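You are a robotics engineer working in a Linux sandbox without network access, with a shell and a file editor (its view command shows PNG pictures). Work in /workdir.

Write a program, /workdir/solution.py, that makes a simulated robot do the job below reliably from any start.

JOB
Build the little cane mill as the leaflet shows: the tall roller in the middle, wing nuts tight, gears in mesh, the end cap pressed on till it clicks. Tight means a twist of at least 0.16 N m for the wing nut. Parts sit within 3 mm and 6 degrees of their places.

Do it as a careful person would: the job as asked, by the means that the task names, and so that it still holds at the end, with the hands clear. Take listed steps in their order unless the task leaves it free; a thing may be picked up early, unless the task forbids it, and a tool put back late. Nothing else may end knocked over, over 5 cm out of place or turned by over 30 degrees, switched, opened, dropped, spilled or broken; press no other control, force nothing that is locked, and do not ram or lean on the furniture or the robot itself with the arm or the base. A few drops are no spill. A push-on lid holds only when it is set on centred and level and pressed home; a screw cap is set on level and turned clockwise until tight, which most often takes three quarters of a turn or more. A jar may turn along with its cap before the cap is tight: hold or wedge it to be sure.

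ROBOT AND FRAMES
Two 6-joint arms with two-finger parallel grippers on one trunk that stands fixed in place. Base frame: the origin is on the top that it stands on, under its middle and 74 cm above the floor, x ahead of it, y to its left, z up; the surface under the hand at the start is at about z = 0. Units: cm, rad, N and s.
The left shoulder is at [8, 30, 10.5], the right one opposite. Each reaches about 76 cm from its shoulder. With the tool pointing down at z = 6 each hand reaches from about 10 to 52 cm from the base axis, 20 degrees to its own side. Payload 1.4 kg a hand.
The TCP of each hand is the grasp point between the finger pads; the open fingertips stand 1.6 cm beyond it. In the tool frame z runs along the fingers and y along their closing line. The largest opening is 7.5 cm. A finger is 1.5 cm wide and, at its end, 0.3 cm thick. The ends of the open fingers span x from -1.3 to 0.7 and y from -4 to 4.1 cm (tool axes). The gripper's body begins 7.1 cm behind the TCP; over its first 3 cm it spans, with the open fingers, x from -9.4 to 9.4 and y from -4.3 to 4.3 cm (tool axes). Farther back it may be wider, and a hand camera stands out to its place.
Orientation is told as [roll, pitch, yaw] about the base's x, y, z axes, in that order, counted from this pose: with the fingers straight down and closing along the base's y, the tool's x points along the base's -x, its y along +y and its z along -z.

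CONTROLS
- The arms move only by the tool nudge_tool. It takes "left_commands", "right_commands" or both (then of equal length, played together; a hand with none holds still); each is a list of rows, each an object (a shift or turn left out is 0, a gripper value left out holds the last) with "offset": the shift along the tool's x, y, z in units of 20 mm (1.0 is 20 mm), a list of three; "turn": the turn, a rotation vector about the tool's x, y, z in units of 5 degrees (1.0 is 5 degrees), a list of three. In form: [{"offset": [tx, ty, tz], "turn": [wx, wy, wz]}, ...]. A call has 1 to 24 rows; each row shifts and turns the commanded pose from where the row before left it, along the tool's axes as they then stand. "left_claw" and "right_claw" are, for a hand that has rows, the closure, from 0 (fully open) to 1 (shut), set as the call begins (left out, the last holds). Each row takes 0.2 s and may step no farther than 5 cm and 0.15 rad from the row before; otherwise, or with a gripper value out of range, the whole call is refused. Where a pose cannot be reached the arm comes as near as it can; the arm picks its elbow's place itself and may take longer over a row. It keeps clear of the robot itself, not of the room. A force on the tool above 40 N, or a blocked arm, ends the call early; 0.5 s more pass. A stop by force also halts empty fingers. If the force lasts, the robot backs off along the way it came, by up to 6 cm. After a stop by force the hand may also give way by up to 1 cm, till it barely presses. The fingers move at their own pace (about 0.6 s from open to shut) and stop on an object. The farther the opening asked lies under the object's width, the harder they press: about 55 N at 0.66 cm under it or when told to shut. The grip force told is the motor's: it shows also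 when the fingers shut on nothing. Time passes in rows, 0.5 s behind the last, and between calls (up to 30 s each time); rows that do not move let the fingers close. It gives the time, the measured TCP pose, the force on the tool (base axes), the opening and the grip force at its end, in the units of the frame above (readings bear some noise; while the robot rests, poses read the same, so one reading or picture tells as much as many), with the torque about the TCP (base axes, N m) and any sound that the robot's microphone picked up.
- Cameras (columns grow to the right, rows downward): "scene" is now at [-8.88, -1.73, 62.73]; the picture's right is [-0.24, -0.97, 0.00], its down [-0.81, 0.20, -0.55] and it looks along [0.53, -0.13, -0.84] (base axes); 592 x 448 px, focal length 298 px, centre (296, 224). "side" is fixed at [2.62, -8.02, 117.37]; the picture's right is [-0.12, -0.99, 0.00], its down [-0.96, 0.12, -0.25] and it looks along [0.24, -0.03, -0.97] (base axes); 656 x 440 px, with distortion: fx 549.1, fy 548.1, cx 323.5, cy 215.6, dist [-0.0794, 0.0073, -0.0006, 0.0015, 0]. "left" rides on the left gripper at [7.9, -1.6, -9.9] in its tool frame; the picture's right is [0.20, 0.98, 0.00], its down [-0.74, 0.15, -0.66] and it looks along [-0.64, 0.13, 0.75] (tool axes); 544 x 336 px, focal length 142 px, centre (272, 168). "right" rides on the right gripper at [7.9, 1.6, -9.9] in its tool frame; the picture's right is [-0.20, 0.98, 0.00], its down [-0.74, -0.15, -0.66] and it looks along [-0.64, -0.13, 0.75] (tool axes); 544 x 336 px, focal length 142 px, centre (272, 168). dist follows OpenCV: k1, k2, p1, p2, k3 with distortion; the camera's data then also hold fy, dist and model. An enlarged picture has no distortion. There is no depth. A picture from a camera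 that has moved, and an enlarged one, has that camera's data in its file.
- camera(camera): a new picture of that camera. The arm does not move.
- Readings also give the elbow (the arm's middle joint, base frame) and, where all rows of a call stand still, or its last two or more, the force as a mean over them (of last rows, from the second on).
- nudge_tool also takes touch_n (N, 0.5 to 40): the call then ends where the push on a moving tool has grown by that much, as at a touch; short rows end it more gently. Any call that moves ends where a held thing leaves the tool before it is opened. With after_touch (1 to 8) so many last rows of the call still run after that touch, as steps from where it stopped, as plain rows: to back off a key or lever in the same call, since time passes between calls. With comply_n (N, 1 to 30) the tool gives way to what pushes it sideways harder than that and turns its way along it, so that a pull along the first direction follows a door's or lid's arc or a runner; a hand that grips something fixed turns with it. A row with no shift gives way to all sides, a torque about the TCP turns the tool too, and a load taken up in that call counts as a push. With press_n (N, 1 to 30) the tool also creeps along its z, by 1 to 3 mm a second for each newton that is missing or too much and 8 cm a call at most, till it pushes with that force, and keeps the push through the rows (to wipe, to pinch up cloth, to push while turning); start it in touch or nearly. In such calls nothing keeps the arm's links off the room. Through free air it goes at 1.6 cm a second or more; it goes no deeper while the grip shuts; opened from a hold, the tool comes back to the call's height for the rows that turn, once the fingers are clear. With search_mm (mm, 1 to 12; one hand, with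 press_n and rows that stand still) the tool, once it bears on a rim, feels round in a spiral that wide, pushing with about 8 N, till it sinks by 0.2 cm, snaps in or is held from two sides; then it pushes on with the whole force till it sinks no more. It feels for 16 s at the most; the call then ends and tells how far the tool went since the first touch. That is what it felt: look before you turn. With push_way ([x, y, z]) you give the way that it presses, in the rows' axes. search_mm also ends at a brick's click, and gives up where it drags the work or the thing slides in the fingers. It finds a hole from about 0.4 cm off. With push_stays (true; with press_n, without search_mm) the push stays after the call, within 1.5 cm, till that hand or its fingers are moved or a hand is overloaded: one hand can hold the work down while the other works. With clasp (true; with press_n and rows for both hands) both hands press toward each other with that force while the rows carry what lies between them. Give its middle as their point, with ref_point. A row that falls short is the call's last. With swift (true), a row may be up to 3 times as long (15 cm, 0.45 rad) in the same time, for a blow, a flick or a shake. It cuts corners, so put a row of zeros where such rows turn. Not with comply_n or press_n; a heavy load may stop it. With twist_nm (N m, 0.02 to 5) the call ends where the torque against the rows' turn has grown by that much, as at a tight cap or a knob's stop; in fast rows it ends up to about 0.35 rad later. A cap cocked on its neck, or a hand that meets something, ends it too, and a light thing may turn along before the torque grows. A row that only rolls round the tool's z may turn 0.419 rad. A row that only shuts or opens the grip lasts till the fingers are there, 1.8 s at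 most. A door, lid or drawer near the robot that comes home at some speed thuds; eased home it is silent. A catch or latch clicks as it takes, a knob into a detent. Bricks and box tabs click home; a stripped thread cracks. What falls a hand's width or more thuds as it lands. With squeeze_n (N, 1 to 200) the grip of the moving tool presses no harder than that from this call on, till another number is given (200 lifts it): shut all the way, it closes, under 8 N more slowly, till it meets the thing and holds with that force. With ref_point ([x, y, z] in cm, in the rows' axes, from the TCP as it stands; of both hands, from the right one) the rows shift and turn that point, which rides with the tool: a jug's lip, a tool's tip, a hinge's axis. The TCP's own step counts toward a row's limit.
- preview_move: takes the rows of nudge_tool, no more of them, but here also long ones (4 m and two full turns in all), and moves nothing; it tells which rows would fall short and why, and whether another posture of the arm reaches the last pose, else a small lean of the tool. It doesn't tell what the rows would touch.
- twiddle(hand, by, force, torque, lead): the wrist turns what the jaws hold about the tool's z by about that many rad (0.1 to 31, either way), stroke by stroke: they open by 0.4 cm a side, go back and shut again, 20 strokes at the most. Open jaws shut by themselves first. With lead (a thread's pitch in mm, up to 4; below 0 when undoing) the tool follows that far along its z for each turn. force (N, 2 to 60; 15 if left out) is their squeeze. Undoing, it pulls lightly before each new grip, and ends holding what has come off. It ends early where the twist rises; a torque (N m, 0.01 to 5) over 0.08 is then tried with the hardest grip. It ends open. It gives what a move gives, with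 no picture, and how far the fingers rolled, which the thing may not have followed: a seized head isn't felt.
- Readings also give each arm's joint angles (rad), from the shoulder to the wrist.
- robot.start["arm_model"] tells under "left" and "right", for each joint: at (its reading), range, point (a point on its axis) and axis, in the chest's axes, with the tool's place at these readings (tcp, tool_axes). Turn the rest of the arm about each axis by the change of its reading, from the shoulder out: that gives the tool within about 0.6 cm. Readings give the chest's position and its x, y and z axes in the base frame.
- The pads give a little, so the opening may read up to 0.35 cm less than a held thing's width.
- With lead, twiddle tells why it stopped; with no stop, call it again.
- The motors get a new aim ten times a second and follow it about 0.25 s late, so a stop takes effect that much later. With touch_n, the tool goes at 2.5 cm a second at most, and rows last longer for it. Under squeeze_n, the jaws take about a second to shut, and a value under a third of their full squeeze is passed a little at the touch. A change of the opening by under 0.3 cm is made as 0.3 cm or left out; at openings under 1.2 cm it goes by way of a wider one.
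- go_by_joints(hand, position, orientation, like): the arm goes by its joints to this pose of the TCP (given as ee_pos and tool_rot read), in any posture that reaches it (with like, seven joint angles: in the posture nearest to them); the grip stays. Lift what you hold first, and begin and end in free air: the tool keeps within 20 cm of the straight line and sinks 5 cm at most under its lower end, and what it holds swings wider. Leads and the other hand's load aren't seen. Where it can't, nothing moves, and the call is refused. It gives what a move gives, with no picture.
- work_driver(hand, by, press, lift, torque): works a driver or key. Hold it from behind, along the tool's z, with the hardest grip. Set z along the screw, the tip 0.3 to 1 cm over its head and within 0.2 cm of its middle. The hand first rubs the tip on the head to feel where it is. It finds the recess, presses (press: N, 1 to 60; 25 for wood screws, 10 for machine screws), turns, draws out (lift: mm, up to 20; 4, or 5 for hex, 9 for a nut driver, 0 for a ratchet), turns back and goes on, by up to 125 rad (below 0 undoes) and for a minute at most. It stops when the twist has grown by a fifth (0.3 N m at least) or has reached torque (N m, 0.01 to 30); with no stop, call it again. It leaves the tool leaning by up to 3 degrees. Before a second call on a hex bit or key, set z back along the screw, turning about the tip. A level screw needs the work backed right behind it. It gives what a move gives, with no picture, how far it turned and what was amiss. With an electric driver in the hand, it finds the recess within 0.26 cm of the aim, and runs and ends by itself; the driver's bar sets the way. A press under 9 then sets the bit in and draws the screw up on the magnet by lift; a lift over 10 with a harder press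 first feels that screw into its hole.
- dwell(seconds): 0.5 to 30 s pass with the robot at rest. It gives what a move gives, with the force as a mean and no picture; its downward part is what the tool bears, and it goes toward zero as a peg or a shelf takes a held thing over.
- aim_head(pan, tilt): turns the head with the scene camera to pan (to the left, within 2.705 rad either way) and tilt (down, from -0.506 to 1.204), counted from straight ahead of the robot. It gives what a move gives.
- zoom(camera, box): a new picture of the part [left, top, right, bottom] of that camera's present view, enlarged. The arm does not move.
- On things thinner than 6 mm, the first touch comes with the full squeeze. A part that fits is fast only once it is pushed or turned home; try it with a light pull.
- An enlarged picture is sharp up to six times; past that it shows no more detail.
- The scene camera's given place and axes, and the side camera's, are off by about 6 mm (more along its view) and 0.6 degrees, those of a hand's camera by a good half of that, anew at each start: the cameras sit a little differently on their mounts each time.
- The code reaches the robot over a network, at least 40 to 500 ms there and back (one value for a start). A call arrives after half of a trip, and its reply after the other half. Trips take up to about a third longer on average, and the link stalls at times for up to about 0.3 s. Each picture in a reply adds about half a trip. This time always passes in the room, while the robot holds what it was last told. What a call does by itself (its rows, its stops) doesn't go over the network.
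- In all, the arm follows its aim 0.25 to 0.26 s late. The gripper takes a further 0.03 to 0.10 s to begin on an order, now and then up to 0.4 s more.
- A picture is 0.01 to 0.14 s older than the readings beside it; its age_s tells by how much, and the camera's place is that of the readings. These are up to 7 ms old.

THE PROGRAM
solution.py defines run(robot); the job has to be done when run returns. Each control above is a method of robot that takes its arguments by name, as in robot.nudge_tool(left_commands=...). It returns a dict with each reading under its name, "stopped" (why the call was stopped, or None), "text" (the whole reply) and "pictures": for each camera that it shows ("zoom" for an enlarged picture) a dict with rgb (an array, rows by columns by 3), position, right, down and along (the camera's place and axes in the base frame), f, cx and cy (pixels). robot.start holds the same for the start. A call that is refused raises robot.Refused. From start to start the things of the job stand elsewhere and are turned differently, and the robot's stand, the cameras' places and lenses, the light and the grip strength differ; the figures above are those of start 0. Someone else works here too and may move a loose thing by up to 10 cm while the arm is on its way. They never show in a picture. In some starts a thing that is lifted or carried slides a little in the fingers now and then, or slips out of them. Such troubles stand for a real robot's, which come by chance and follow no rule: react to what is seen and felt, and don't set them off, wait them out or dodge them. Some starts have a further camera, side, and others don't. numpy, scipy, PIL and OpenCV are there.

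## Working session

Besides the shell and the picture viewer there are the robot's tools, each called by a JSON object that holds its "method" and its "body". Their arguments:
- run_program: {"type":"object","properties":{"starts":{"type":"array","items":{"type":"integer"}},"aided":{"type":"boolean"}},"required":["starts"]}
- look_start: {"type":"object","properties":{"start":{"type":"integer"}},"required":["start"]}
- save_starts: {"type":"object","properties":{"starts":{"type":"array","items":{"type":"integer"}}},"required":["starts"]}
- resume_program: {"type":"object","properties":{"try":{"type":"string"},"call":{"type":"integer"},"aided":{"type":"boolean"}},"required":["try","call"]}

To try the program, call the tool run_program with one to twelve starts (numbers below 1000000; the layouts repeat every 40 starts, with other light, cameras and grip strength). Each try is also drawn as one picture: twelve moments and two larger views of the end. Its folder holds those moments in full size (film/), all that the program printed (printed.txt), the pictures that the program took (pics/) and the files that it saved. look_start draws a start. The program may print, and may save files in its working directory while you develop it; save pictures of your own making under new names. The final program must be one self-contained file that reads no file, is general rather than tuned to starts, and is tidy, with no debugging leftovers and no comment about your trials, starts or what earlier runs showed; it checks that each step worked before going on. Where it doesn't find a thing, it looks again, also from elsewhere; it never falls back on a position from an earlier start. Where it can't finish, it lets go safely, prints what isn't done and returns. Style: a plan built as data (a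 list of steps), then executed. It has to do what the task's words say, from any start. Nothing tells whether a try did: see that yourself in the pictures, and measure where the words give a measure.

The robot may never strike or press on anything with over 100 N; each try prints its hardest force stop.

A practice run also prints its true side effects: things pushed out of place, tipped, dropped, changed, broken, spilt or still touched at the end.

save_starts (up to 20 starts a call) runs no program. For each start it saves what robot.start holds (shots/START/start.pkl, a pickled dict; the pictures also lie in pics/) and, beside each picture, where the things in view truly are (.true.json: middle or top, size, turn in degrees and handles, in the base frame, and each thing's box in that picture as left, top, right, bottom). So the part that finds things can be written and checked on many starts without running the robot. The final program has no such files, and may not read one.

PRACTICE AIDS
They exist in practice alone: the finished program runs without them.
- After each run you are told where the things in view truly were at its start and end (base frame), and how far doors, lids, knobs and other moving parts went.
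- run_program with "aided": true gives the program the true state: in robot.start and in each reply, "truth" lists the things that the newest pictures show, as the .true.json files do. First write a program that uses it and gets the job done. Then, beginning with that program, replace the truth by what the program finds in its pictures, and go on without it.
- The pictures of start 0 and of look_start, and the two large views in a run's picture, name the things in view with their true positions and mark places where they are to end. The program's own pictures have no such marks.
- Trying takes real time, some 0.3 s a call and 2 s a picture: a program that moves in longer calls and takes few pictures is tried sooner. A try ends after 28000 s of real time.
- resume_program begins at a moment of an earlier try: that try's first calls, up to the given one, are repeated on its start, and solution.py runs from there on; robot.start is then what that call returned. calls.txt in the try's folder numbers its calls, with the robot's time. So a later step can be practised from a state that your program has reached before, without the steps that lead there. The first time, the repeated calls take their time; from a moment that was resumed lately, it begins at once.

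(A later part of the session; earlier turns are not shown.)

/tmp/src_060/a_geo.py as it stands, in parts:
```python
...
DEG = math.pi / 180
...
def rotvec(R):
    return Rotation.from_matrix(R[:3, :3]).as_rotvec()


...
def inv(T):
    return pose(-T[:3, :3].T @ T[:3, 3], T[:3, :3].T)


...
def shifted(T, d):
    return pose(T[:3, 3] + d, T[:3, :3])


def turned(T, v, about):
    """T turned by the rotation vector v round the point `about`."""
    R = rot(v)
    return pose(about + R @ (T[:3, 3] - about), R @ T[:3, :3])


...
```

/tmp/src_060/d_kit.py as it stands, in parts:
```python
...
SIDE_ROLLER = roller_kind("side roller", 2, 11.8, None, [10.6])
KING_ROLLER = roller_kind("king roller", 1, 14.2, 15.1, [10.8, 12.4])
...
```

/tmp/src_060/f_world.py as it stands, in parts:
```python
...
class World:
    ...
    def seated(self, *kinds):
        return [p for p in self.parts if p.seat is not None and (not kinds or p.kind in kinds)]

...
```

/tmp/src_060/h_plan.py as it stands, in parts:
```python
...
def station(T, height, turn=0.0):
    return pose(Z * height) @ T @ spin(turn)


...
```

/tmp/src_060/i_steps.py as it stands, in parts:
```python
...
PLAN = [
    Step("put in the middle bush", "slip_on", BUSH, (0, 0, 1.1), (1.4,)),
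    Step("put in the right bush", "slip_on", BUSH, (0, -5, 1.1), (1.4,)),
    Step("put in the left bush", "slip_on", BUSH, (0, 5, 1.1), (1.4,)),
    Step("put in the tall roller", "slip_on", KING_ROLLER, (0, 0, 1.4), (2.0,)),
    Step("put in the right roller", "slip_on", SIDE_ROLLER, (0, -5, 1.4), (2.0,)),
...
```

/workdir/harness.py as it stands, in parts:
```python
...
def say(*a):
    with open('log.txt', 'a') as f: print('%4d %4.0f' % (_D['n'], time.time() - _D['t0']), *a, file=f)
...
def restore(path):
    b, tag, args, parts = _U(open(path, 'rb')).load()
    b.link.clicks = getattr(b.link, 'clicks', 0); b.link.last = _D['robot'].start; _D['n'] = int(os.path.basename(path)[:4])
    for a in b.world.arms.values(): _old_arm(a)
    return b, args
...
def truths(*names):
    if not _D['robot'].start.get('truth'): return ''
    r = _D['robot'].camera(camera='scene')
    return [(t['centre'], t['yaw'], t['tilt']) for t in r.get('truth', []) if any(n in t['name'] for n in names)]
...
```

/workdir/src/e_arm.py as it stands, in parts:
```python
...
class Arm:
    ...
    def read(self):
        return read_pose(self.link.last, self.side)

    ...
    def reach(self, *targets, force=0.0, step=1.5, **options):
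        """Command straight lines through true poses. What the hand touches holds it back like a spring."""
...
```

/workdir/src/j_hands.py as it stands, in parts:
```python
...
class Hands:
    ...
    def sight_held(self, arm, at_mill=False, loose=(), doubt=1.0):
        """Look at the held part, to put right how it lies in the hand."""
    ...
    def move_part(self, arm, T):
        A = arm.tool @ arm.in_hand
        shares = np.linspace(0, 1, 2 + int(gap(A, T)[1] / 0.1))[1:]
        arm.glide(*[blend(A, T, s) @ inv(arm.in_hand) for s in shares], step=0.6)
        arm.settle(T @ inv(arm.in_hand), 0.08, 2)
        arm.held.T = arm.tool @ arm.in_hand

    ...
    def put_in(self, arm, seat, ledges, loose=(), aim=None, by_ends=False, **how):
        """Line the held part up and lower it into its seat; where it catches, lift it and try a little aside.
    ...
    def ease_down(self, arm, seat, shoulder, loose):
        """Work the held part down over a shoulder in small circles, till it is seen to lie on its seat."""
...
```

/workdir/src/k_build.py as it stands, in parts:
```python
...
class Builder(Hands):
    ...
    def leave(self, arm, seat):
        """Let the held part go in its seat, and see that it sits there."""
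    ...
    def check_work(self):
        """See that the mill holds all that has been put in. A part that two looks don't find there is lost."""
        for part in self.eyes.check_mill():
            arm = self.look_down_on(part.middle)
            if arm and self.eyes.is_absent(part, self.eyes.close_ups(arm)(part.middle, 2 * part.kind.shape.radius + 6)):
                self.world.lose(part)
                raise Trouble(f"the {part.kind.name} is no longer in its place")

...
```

```bash
cd /workdir && cat > exp/bridge.py <<'E'
def experiment(robot):
    b, (side, seen, ledges) = restore(open('/workdir/exp/ck.txt').read().split()[0])
    arm, step = b.world.arms[side], PLAN[8]
    seat, rollers = station(seen, -1.5), b.world.seated(KING_ROLLER, SIDE_ROLLER)
    lower, n = b.lower, [0]
    def askew(arm, seat, *a, **k):
        n[0] += 1
        if n[0] == 1:
            seat = turned(seat, Z * 0.9 * DEG, seat[:3, 3] - 10.8 * Y)
            b.move_part(arm, shifted(seat, Z * 1.9))
        return lower(arm, seat, *a, **k)
    b.lower = askew
    b.put_in(arm, seen, ledges, rollers, by_ends=True, most=6.0, twist=0.5 * DEG, firm=0.0)
    del b.lower
    b.ease_down(arm, seat, step.ledges[4], rollers)
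    for d in [(-0.15, 0), (-0.3, 0), (-0.6, 0), (0.3, 0), (0.6, 0), (0, 0), (0, -0.3), (0, -0.6), (0, 0.3), (0, 0.6), (0, 0), (-0.26, -0.15)]:
        r = arm.reach(shifted(seat, (*d, 0)) @ inv(arm.in_hand), force=1.0)
        b.sight_held(arm, True, rollers, 0.5)
        say('PULL', d, (inv(b.world.mill) @ arm.held.T)[:3, 3], '%.2f' % (rotvec(inv(seat) @ arm.held.T)[2] / DEG), r[side + '_ft_force'], truths('bridge'))
    b.leave(arm, seat); b.check_work()
E
echo /workdir/runs/059_start312/ck/0538.pkl > exp/ck.txt; python3 build.py dev exp/bridge.py
```

```text
3089 lines
```

{"method": "resume_program", "body": {"try": "059_start312", "call": 538, "aided": true}}

```text
start 312: the program ran to its end; ended at 817 s after 3 calls; force stops 0; side effects: mill bridge is still touched; picture: runs/063_start312/film.png
truly, at the start (base frame, cm): bronze bush middle [50.2, 24.9, 2.4], turned -139.0 degrees; side roller middle [51.3, 41.4, 2.3], turned 0.0 degrees; iron gear middle [47.2, -39.2, 2.4], turned 161.0 degrees; bronze bush middle [22.7, 21.0, 2.4], turned 141.0 degrees; king roller middle [46.5, 8.0, 8.9], turned -90.0 degrees; iron gear middle [34.8, -55.4, 2.4], turned 128.0 degrees; bronze bush middle [34.0, 20.4, 2.4], turned 98.0 degrees; side roller middle [40.8, 29.3, 7.1], turned 43.0 degrees; iron gear middle [48.1, -58.1, 1.9], turned 144.0 degrees; spacer tube middle [27.0, 16.0, 5.0], turned -90.0 degrees; spacer tube middle [27.0, 8.0, 5.0], turned -90.0 degrees; bridge plate middle [47.5, -12.0, 2.5], turned -90.0 degrees; mill crank middle [40.2, -37.6, 4.7], turned 94.0 degrees; wing nut middle [21.4, -29.2, 2.3], turned 53.0 degrees; wing nut middle [23.6, -44.0, 2.3], turned 53.0 degrees; end cap middle [30.0, -44.9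, 2.0], turned -36.0 degrees
truly, at the end (base frame, cm): bronze bush middle [32.5, -7.0, 3.5], turned -170.0 degrees; side roller middle [32.5, -7.0, 8.5], turned -53.0 degrees; iron gear middle [47.2, -39.2, 2.4], turned 161.0 degrees; bronze bush middle [32.6, -17.0, 3.5], turned 5.0 degrees; king roller middle [32.6, -12.0, 10.2], turned 0.0 degrees; iron gear middle [34.8, -55.4, 2.4], turned 128.0 degrees; bronze bush middle [32.5, -12.0, 3.5], turned 54.0 degrees; side roller middle [32.6, -17.0, 8.5], turned -2.0 degrees; iron gear middle [48.1, -58.1, 1.9], turned 144.0 degrees; spacer tube middle [32.5, -1.2, 7.6], turned -120.0 degrees; spacer tube middle [32.6, -22.8, 7.6], turned -134.0 degrees; bridge plate middle [32.6, -12.0, 15.2], turned -90.0 degrees; mill crank middle [40.2, -37.6, 4.7], turned 94.0 degrees; wing nut middle [21.4, -29.2, 2.3], turned 53.0 degrees; wing nut middle [23.6, -44.0, 2.3], turned 53.0 degrees; end cap middle [30.0, -44.9, 2.0], turned -36.0 degrees
```

```bash
cd /workdir; grep -v " held " runs/063_start312/log.txt | cut -c1-200; tail -4 runs/063_start312/log.txt | cut -c1-200
```

```text
 541    3   off [-0.03 -0.05  0.33] [0.06 0.15 0.01]
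 541    3 Traceback (most recent call last):
  File "solution.py", line 3062, in run
    try: experiment(robot)
         ~~~~~~~~~~^^^^^^^
  File "solution.py", line 3082, in experiment
    b.put_in(arm, seen, ledges, rollers, by_ends=True, most=6.0, twist=0.5 * DEG, firm=0.0)
    ~~~~~~~~^^^^^^^^^^^^^^^^^^^^^^^^^^^^^^^^^^^^^^^^^^^^^^^^^^^^^^^^^^^^^^^^^^^^^^^^^^^^^^^
  File "solution.py", line 2624, in put_in
    checkpoint(self, "lined", arm.side, seen, ledges)  # DEV
    ~~~~~~~~~~^^^^^^^^^^^^^^^^^^^^^^^^^^^^^^^^^^^^^^^
  File "solution.py", line 3034, in checkpoint
    p = _P(f); p.names = {id(v): n for n, v in _NAMED().items()}; p.dump((b, tag, args, None))
                                                                  ~~~~~~^^^^^^^^^^^^^^^^^^^^^^
AttributeError: Can't get local object 'experiment.<locals>.askew'

 541    3 END
                                                                  ~~~~~~^^^^^^^^^^^^^^^^^^^^^^
AttributeError: Can't get local object 'experiment.<locals>.askew'

 541    3 END
```

```bash
cd /workdir && cat exp/bridge.py && cat exp/ck.txt && ls runs | tail -5 && wc -l src/*.py
```

```text
def experiment(robot):
    b, (side, seen, ledges) = restore(open('/workdir/exp/ck.txt').read().split()[0])
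    arm, step = b.world.arms[side], PLAN[8]
    seat, rollers = station(seen, -1.5), b.world.seated(KING_ROLLER, SIDE_ROLLER)
    lower, n = b.lower, [0]
    def askew(arm, seat, *a, **k):
        n[0] += 1
        if n[0] == 1:
            seat = turned(seat, Z * 0.9 * DEG, seat[:3, 3] - 10.8 * Y)
            b.move_part(arm, shifted(seat, Z * 1.9))
        return lower(arm, seat, *a, **k)
    b.lower = askew
    b.put_in(arm, seen, ledges, rollers, by_ends=True, most=6.0, twist=0.5 * DEG, firm=0.0)
    del b.lower
    b.ease_down(arm, seat, step.ledges[4], rollers)
    for d in [(-0.15, 0), (-0.3, 0), (-0.6, 0), (0.3, 0), (0.6, 0), (0, 0), (0, -0.3), (0, -0.6), (0, 0.3), (0, 0.6), (0, 0), (-0.26, -0.15)]:
        r = arm.reach(shifted(seat, (*d, 0)) @ inv(arm.in_hand), force=1.0)
        b.sight_held(arm, True, rollers, 0.5)
        say('PULL', d, (inv(b.world.mill) @ arm.held.T)[:3, 3], '%.2f' % (rotvec(inv(seat) @ arm.held.T)[2] / DEG), r[side + '_ft_force'], truths('bridge'))
    b.leave(arm, seat); b.check_work()
/workdir/runs/059_start312/ck/0538.pkl
060_start405
060_start406
061_start401
062_start401
063_start312
   182 src/a_geo.py
   156 src/b_shape.py
   270 src/c_fit.py
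   286 src/d_kit.py
   332 src/e_arm.py
   201 src/f_world.py
   419 src/g_eyes.py
   289 src/h_plan.py
    40 src/i_steps.py
   490 src/j_hands.py
   339 src/k_build.py
  3004 total
```

```bash
cd /workdir && cat src/k_build.py
```

```text
# ---------------------------------------------------------------- building the mill

ATTEMPTS = 12


def arc(start, end, step):
    """Angles from start to end, closer together at both ends."""
    count = math.ceil(abs(end - start) / step) + 1
    speed = np.minimum(np.minimum(np.arange(count) + 1, np.arange(count, 0, -1)) / 2, 1)
    return start + (end - start) * np.cumsum(speed) / speed.sum()


def sits_right(T, seat):
    return gap(T, seat)[0] < 0.45 and angle_between(T[:3, 2], Z) < 7 * DEG


class Builder(Hands):
    """The skills that the plan's steps name."""

    def seat_of(self, step):
        return self.world.mill @ pose(step.seat, rot(Z * step.heading * DEG))

    def fetch(self, step, goals):
        """Get a part for the step into a hand, gripped so that it can go to one of the goals, and bring it there."""
        for _ in range(12):
            parts = self.world.loose(step.kind)
            if not parts:
                raise Trouble(f"no {step.kind.name} is in sight")
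            in_the_way = [p for p in parts if np.linalg.norm(p.T[:2, 3] - goals[0].T[:2, 3]) < 2.0]
            route = (cheapest(Route(self.world, part, goals) for part in in_the_way or parts)
                     or cheapest(route for part in parts for route in clearing_routes(self.world, part)))
            if route: say("route", step.name, route.arm.side, "%.1f" % route.cost, route.part.middle, "tilt %.0f" % (route.part.tilt / DEG), "w %.2f" % route.width, "lean %.0f" % (angle_between((route.start @ route.grip)[:3, 2], -Z) / DEG), route.grip[:3, 3])  # DEV
            if not route:
                self.shove(parts)
            elif self.pick_up(route):
                if in_the_way:
                    route.part.home = None
                    self.rise(route.arm)
                spot, T = self.carry(route)
                if spot in goals:
                    checkpoint(self, "over", step, route.arm.side, spot, T)  # DEV
                    return route.arm, spot, T
                self.set_down(route.arm, spot, T)
        raise Trouble(f"the {step.kind.name} can't be gripped the right way")

    def leave(self, arm, seat):
        """Let the held part go in its seat, and see that it sits there."""
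        part = arm.held
        self.let_go(arm)
        part.T = seat
        seen = self.sight_seated(arm, part)
        say("TRUE", truths(part.kind.name.split()[-1]))  # DEV
        if seen is not None and not sits_right(seen, seat):
            part.T = seen
            raise Trouble(f"the {part.kind.name} doesn't sit right")
        part.T = part.seat = seat if seen is None else seat @ spin(rotvec(inv(seat) @ seen)[2])

    def set_on(self, step, most):
        """Fetch a round part and lower it into its seat. Returns the arm, which still holds it, and the seat."""
        top = step.ledges[0] + HOVER
        arm, _, seat = self.fetch(step, [Spot(self.seat_of(step), 24, ((0, 0), (top / 2, 0), (top, 0)), socket=True)])
        return arm, self.put_in(arm, seat, step.ledges, most=most)

    def slip_on(self, step):
        self.leave(*self.set_on(step, step.push))

    def press_on(self, step):
        """Set the cap on and press ever harder till it clicks."""
        clicks = self.link.clicks
        arm, seat = self.set_on(step, 6.0)
        for force in np.arange(6.0, step.push + 1, 3.0):
            reply = arm.reach(shifted(seat, -0.2 * Z) @ inv(arm.in_hand), force=force, step=0.3)
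            say("   press %.0f" % force, self.height_over(arm, seat), reply[arm.side + "_ft_force"], extra(reply))  # DEV
            if self.link.clicks > clicks or reply["stopped"]:
                break
        if self.link.clicks == clicks:
            raise Trouble("the end cap doesn't click")
        self.leave(arm, seat)

    def over_shaft(self, seat, roller, height):
        """The seat, moved to where the roller's shaft is seen at that height."""
        along = height - roller.seat[2, 3]
        return lambda: shifted(seat, (apply(roller.T, Z * along) - seat[:3, 3]) * (1, 1, 0))

    def lay_bridge(self, step):
        """Thread the bridge on the tall shaft, then on the other shafts and the studs."""
        pause, top = 3.7, step.ledges[0] + HOVER
        arm, spot, seat = self.fetch(step, [
            Spot(self.seat_of(step), 2, ((0, 0), (pause, 0), (pause, turn * DEG), (top, turn * DEG)),
                 socket=True, cost=abs(turn) / 30)
            for turn in range(-60, 61, 15)])
        rollers, halfway = self.world.seated(KING_ROLLER, SIDE_ROLLER), station(seat, *spot.way[-2])
        on_king = self.over_shaft(halfway, self.world.seated_at(seat, KING_ROLLER), 15.5)
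        self.put_in(arm, halfway, np.subtract(step.ledges[:2], pause), rollers, on_king, firm=0.0)
        threaded = step.ledges[4] + 0.5
        self.put_in(arm, station(seat, threaded), np.subtract(step.ledges[2:4], threaded), rollers,
                    by_ends=True, most=6.0, twist=0.5 * DEG, firm=0.0)
        self.ease_down(arm, seat, step.ledges[4], rollers)
        checkpoint(self, "eased", arm.side, seat)  # DEV
        self.leave(arm, seat)

    def screw_on(self, step):
        """Set a wing nut on its stud's thread and give it a first turn."""
        half = 30 * DEG
        way = ((0, -half), (0, half), (step.ledges[0] + HOVER, half))
        arm, _, thread = self.fetch(step, [Spot(self.seat_of(step), 24, way, socket=True)])
        self.put_in(arm, thread @ spin(half), step.ledges)
        arm.reach(*[thread @ spin(turn) @ inv(arm.in_hand) for turn in arc(half, -half, 0.1)], force=3.0)
        self.leave(arm, thread @ spin(-half))

    def tighten(self, step):
        """Turn a wing nut down stroke by stroke, gripping two flats of its body or the tips of its wings."""
        seat = self.seat_of(step)
        nut = self.world.seated_at(seat, NUT)
        arm, grip, first, last = widest_sweep(self.world, seat, nut)
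        height, wings = nut.T[2, 3] - seat[2, 3], heading((inv(seat) @ nut.T)[:3, 0])

        def at(bearing):
            return station(seat, max(height - 0.15, 0.0), bearing) @ grip

        def bearing_now():
            middle = (first + last) / 2
            return middle + wrap(heading((inv(seat) @ arm.tool @ inv(grip))[:3, 0]) - middle)

        def next_grip():
            return max((first - (first - wings - offset * DEG) % math.pi, offset * DEG) for offset in (22.5, 90, -22.5))

        self.travel(arm, shifted(at(next_grip()[0]), 1.2 * Z), NUT_OPENING)
        seen = self.sight_seated(arm, nut, 6.0)
        if seen is not None:
            wings = heading((inv(seat) @ seen)[:3, 0])
        for stroke in range(36):
            start, offset = next_grip()
            arm.sweep([at(bearing) for bearing in arc(bearing_now(), start, 0.3)], NUT_OPENING, swift=True)
            arm.settle(at(start), 0.2, 1)
            turning = [at(bearing) for bearing in arc(start, last, 0.3 if height > 0.1 else 0.16)]
            reply = arm.sweep(turning, 0.0, swift=True, twist_nm=0.25)
            if arm.opening < 1.2:
                raise Trouble("the fingers missed the wing nut")
            while (reply["stopped"] or reply[arm.side + "_torque"][2] > 0.22) and bearing_now() > last:
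                say("  stop", extra(reply), reply[arm.side + "_torque"], "%.0f" % (bearing_now() / DEG))  # DEV
                reply = arm.glide(at(bearing_now() - 6 * DEG))
                if reply[arm.side + "_torque"][2] > TIGHT:
                    break
            height -= (start - bearing_now()) * THREAD_PITCH / (2 * math.pi)
            wings = bearing_now() - offset
            nut.T = nut.seat = station(seat, max(height, 0.0), wings)
            say("stroke %.0f..%.0f w %.2f h %.2f" % (start / DEG, bearing_now() / DEG, arm.opening, height), reply[arm.side + "_torque"], extra(reply))  # DEV
            if reply[arm.side + "_torque"][2] > TIGHT:
                arm.glide(arm.tool)
                arm.set_opening(NUT_OPENING)
                arm.glide(shifted(arm.tool, Z * 1.6))
                nut.T = nut.seat = station(seat, 0.0, wings)
                seen = self.sight_seated(arm, nut, 6.0)
                say("TRUE", truths("nut"))  # DEV
                if seen is not None and seen[2, 3] > seat[2, 3] + 0.3:
                    raise Trouble("the wing nut is stuck short of the bridge")
                nut.tight = True
                return
        raise Trouble("the wing nut doesn't get tight")

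    def key_on(self, step):
        """Slide a gear or the crank on the flats of its shaft, and turn it to its heading before any teeth meet."""
        seat, top = self.seat_of(step), step.ledges[0] + HOVER
        roller = self.world.seated_at(seat, KING_ROLLER, SIDE_ROLLER)
        for arm in self.world.arms.values():
            self.park(arm)
        roller.detail = SHAFT_SHAPES[roller.kind.name]
        flats = self.eyes.find_turn(roller, roller.detail, 60) + (30 * DEG if step.kind is CRANK else 0)
        turn, pause = wrap(flats - step.heading * DEG, 60 * DEG), 0.0
        if roller.kind is SIDE_ROLLER:
            neighbour = self.eyes.find_turn(self.world.seated_at(self.world.mill, GEAR), GEAR.shape, 30)
            meshing, pause = wrap(turn + neighbour, 30 * DEG), step.ledges[1]
            seat, turn = seat @ spin(turn - meshing), meshing
        way = ((0, 0), (pause, -HEX_PLAY), (pause, HEX_PLAY), (pause, turn),
               (top, turn - 0.2), (top, turn + 0.2), (top, turn))
        sixths = range(-2, 4) if step.kind is CRANK else [0]
        goals = [Spot(seat @ spin(k * 60 * DEG), step.kind.turns, way, socket=True, cost=12.0 * (k != 0))
                 for k in sixths]
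        arm, _, seat = self.fetch(step, goals)
        ledges = [ledge - pause for ledge in step.ledges if ledge > pause]
        aim = self.over_shaft(station(seat, pause, turn), roller, seat[2, 3] + step.ledges[0])
        entered = self.put_in(arm, aim(), ledges, [roller], aim, most=step.push, twist=9 * DEG, firm=0.0)
        seat = pose([*entered[:2, 3], seat[2, 3]], seat[:3, :3])
        beyond = -math.copysign(HEX_PLAY, turn)
        angles = (*arc(turn, beyond, 0.1), beyond / 2, 0.0)
        arm.reach(*[station(seat, pause + 0.1, angle) @ inv(arm.in_hand) for angle in angles])
        outward = 0.02 * (seat - self.world.mill)[:3, 3] * (1, 1, 0)
        if self.lower(arm, shifted(seat, outward), step.ledges, step.push, twist=5 * DEG) > 0.3:
            raise Trouble(f"the {step.kind.name} doesn't go down")
        roller.T = roller.seat = roller.seat @ spin(-turn)
        roller.detail = None
        self.leave(arm, seat)

    # ---- keeping track

    def get_ready(self):
        self.clear_the_view()
        if not self.eyes.find_mill():
            for arm in self.world.arms.values():
                arm.follow([arm.q, np.array(PARKED[arm.side][1])])
            if not self.eyes.find_mill():
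                raise Trouble("the mill's foot can't be made out")
        tiles = self.eyes.tiles()
        self.eyes.find_bystanders(tiles)
        self.eyes.survey(tiles, self.eyes.shoot_fixed)
        self.look_past_arms([1])
        checkpoint(self, "surveyed")  # DEV
        for arm in self.world.arms.values():
            self.calibrate(arm)
        self.look_closely(KINDS)
        self.eyes.sort_rollers()

    def free_hands(self):
        """Put down what the hands hold, and take them out of the way."""
        for arm in self.world.arms.values():
            made_out = False
            if arm.held:
                with suppress(Trouble):
                    self.sight_held(arm)
                    made_out = True
            narrow = not arm.held and arm.opening < NUT_OPENING - 0.5
            if narrow and self.world.arm_clearance(arm, arm.q[None], NUT_OPENING)[0] > 0:
                arm.set_opening(NUT_OPENING)
            self.rise(arm)
            if arm.held:
                self.put_aside(arm, made_out)
        for arm in self.world.arms.values():
            self.park(arm)

    def put_aside(self, arm, made_out):
        """Lay the held part down in a free place or where it was taken from, or else as flat as the grip allows.
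        If it can't be made out in the hand, feel for the ground from higher up."""
        world, part, grip = self.world, arm.held, inv(arm.in_hand)
        spots = [spot for spot in way_stations(world, part) if made_out or not spot.socket]
        if part.home is not None:
            spots.append(Spot(part.home, 1, cost=1.0))
        found = best_spot(world, arm, part, grip, arm.held_width, spots, np.zeros(len(spots)))
        if not found:
            spots = way_stations(world, part, [(tilt, tilt) for tilt in range(5, 180, 10)])
            heights = np.array([4 * apply(spot.T, part.kind.middle)[2] for spot in spots])
            found = best_spot(world, arm, part, grip, max(arm.held_width, 1.3), spots, heights)
        if not found:
            raise Trouble(f"the {part.kind.name} can't be laid down")
        spot, T = found
        self.travel(arm, station(T, 3.0 if made_out else 6.0) @ grip)
        self.set_down(arm, spot, T)

    def check_work(self):
        """See that the mill holds all that has been put in. A part that two looks don't find there is lost."""
        for part in self.eyes.check_mill():
            arm = self.look_down_on(part.middle)
            if arm and self.eyes.is_absent(part, self.eyes.close_ups(arm)(part.middle, 2 * part.kind.shape.radius + 6)):
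                self.world.lose(part)
                raise Trouble(f"the {part.kind.name} is no longer in its place")

    def look_in_seat(self, step):
        """A part that got out of the fingers over its seat may be on its way in, or in it."""
        seat, world = self.seat_of(step), self.world
        lost = [p for p in world.lost if p.kind is step.kind and np.linalg.norm((p.T - seat)[:2, 3]) < 3]
        arm = self.look_down_on(seat[:3, 3]) if lost and world.missing([step.kind]) else None
        if arm:
            views = self.eyes.close_ups(arm)(seat[:3, 3], 2 * step.kind.shape.radius + 8)
            turn = rotvec(inv(seat) @ lost[-1].T)[2]
            fits = [fit_part(step.kind, views, station(seat, height, turn + more), world.covers())
                    for height in (0, *step.ledges) for more in step.kind.other_turns()]
            fit, T = max(fits, key=lambda pair: pair[0].score)
            say("in seat? %.2f" % fit.score, (inv(seat) @ T)[:3, 3], rotvec(inv(seat) @ T) / DEG)  # DEV
            if fit.score > CLEAR + 0.05:
                world.parts.append(Part(step.kind, T, T if sits_right(T, seat) else None))

    def take_stock(self, step):
        self.check_work()
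        self.eyes.check_parts()
        self.look_in_seat(step)
        self.look_past_arms([0, 1])
        self.look_closely([step.kind])
        self.eyes.sort_rollers()

    def is_done(self, step):
        """Whether the step's seat is filled, and, for a nut that is to be tightened, whether that was felt."""
        there = [p for p in self.world.seated(step.kind) if np.linalg.norm((p.seat - self.seat_of(step))[:2, 3]) < 1.5]
        return bool(there) and (step.skill != "tighten" or there[0].tight)

    def to_do(self):
        return [step for step in PLAN if not self.is_done(step)]

    def work(self):
        """Do the plan's steps in their order. Where one goes wrong, clear up, look again and go on from there."""
        failures, shaken, step = dict.fromkeys(PLAN, 0), False, PLAN[0]
        while shaken or self.to_do():
            step = (self.to_do() or [step])[0]
            checkpoint(self, "step", step)  # DEV
            if not self.world.is_open(self.seat_of(step), step.kind, self.world.seated()):
                raise Trouble(f"the way to the {step.kind.name}'s seat is closed")
            try:
                if shaken:
                    self.free_hands()
                    self.take_stock(step)
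                else:
                    getattr(self, step.skill)(step)
                    self.check_work()
                shaken = False
            except Exception as mishap:
                say("TROUBLE", mishap, "" if isinstance(mishap, Trouble) else traceback.format_exc())  # DEV
                failures[step], shaken = failures[step] + 1, True
                if failures[step] == ATTEMPTS:
                    raise
                print(f"{self.link.last['time_s']:.0f} s, {step.name}: {mishap}. Clearing up and looking again.")

    def withdraw(self):
        """End with empty hands, clear of the work; at the worst, set down what they hold right below them."""
        with suppress(Exception):
            self.free_hands()
            return
        for arm in self.world.arms.values():
            with suppress(Trouble):
                T = arm.tool
                if arm.held:
                    arm.glide(shifted(T, Z * (TABLE - T[2, 3])), step=0.6, touch_n=8)
                arm.held = None
                arm.set_opening(min(arm.opening + 1.5, OPEN))
                arm.glide(arm.tool @ pose(-Z * APPROACH), shifted(T, 6 * Z) @ pose(-Z * APPROACH), touch_n=12)
        with suppress(Exception):
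            self.free_hands()


def run(robot):
    builder = Builder(robot)
    try:
        builder.get_ready()
        builder.work()
        print("The mill is built.")
    except Exception as mishap:
        say("GAVE UP", traceback.format_exc())  # DEV
        print(f"Stopped: {mishap}. Not done: {'; '.join(step.name for step in builder.to_do())}.")
    builder.withdraw()
```

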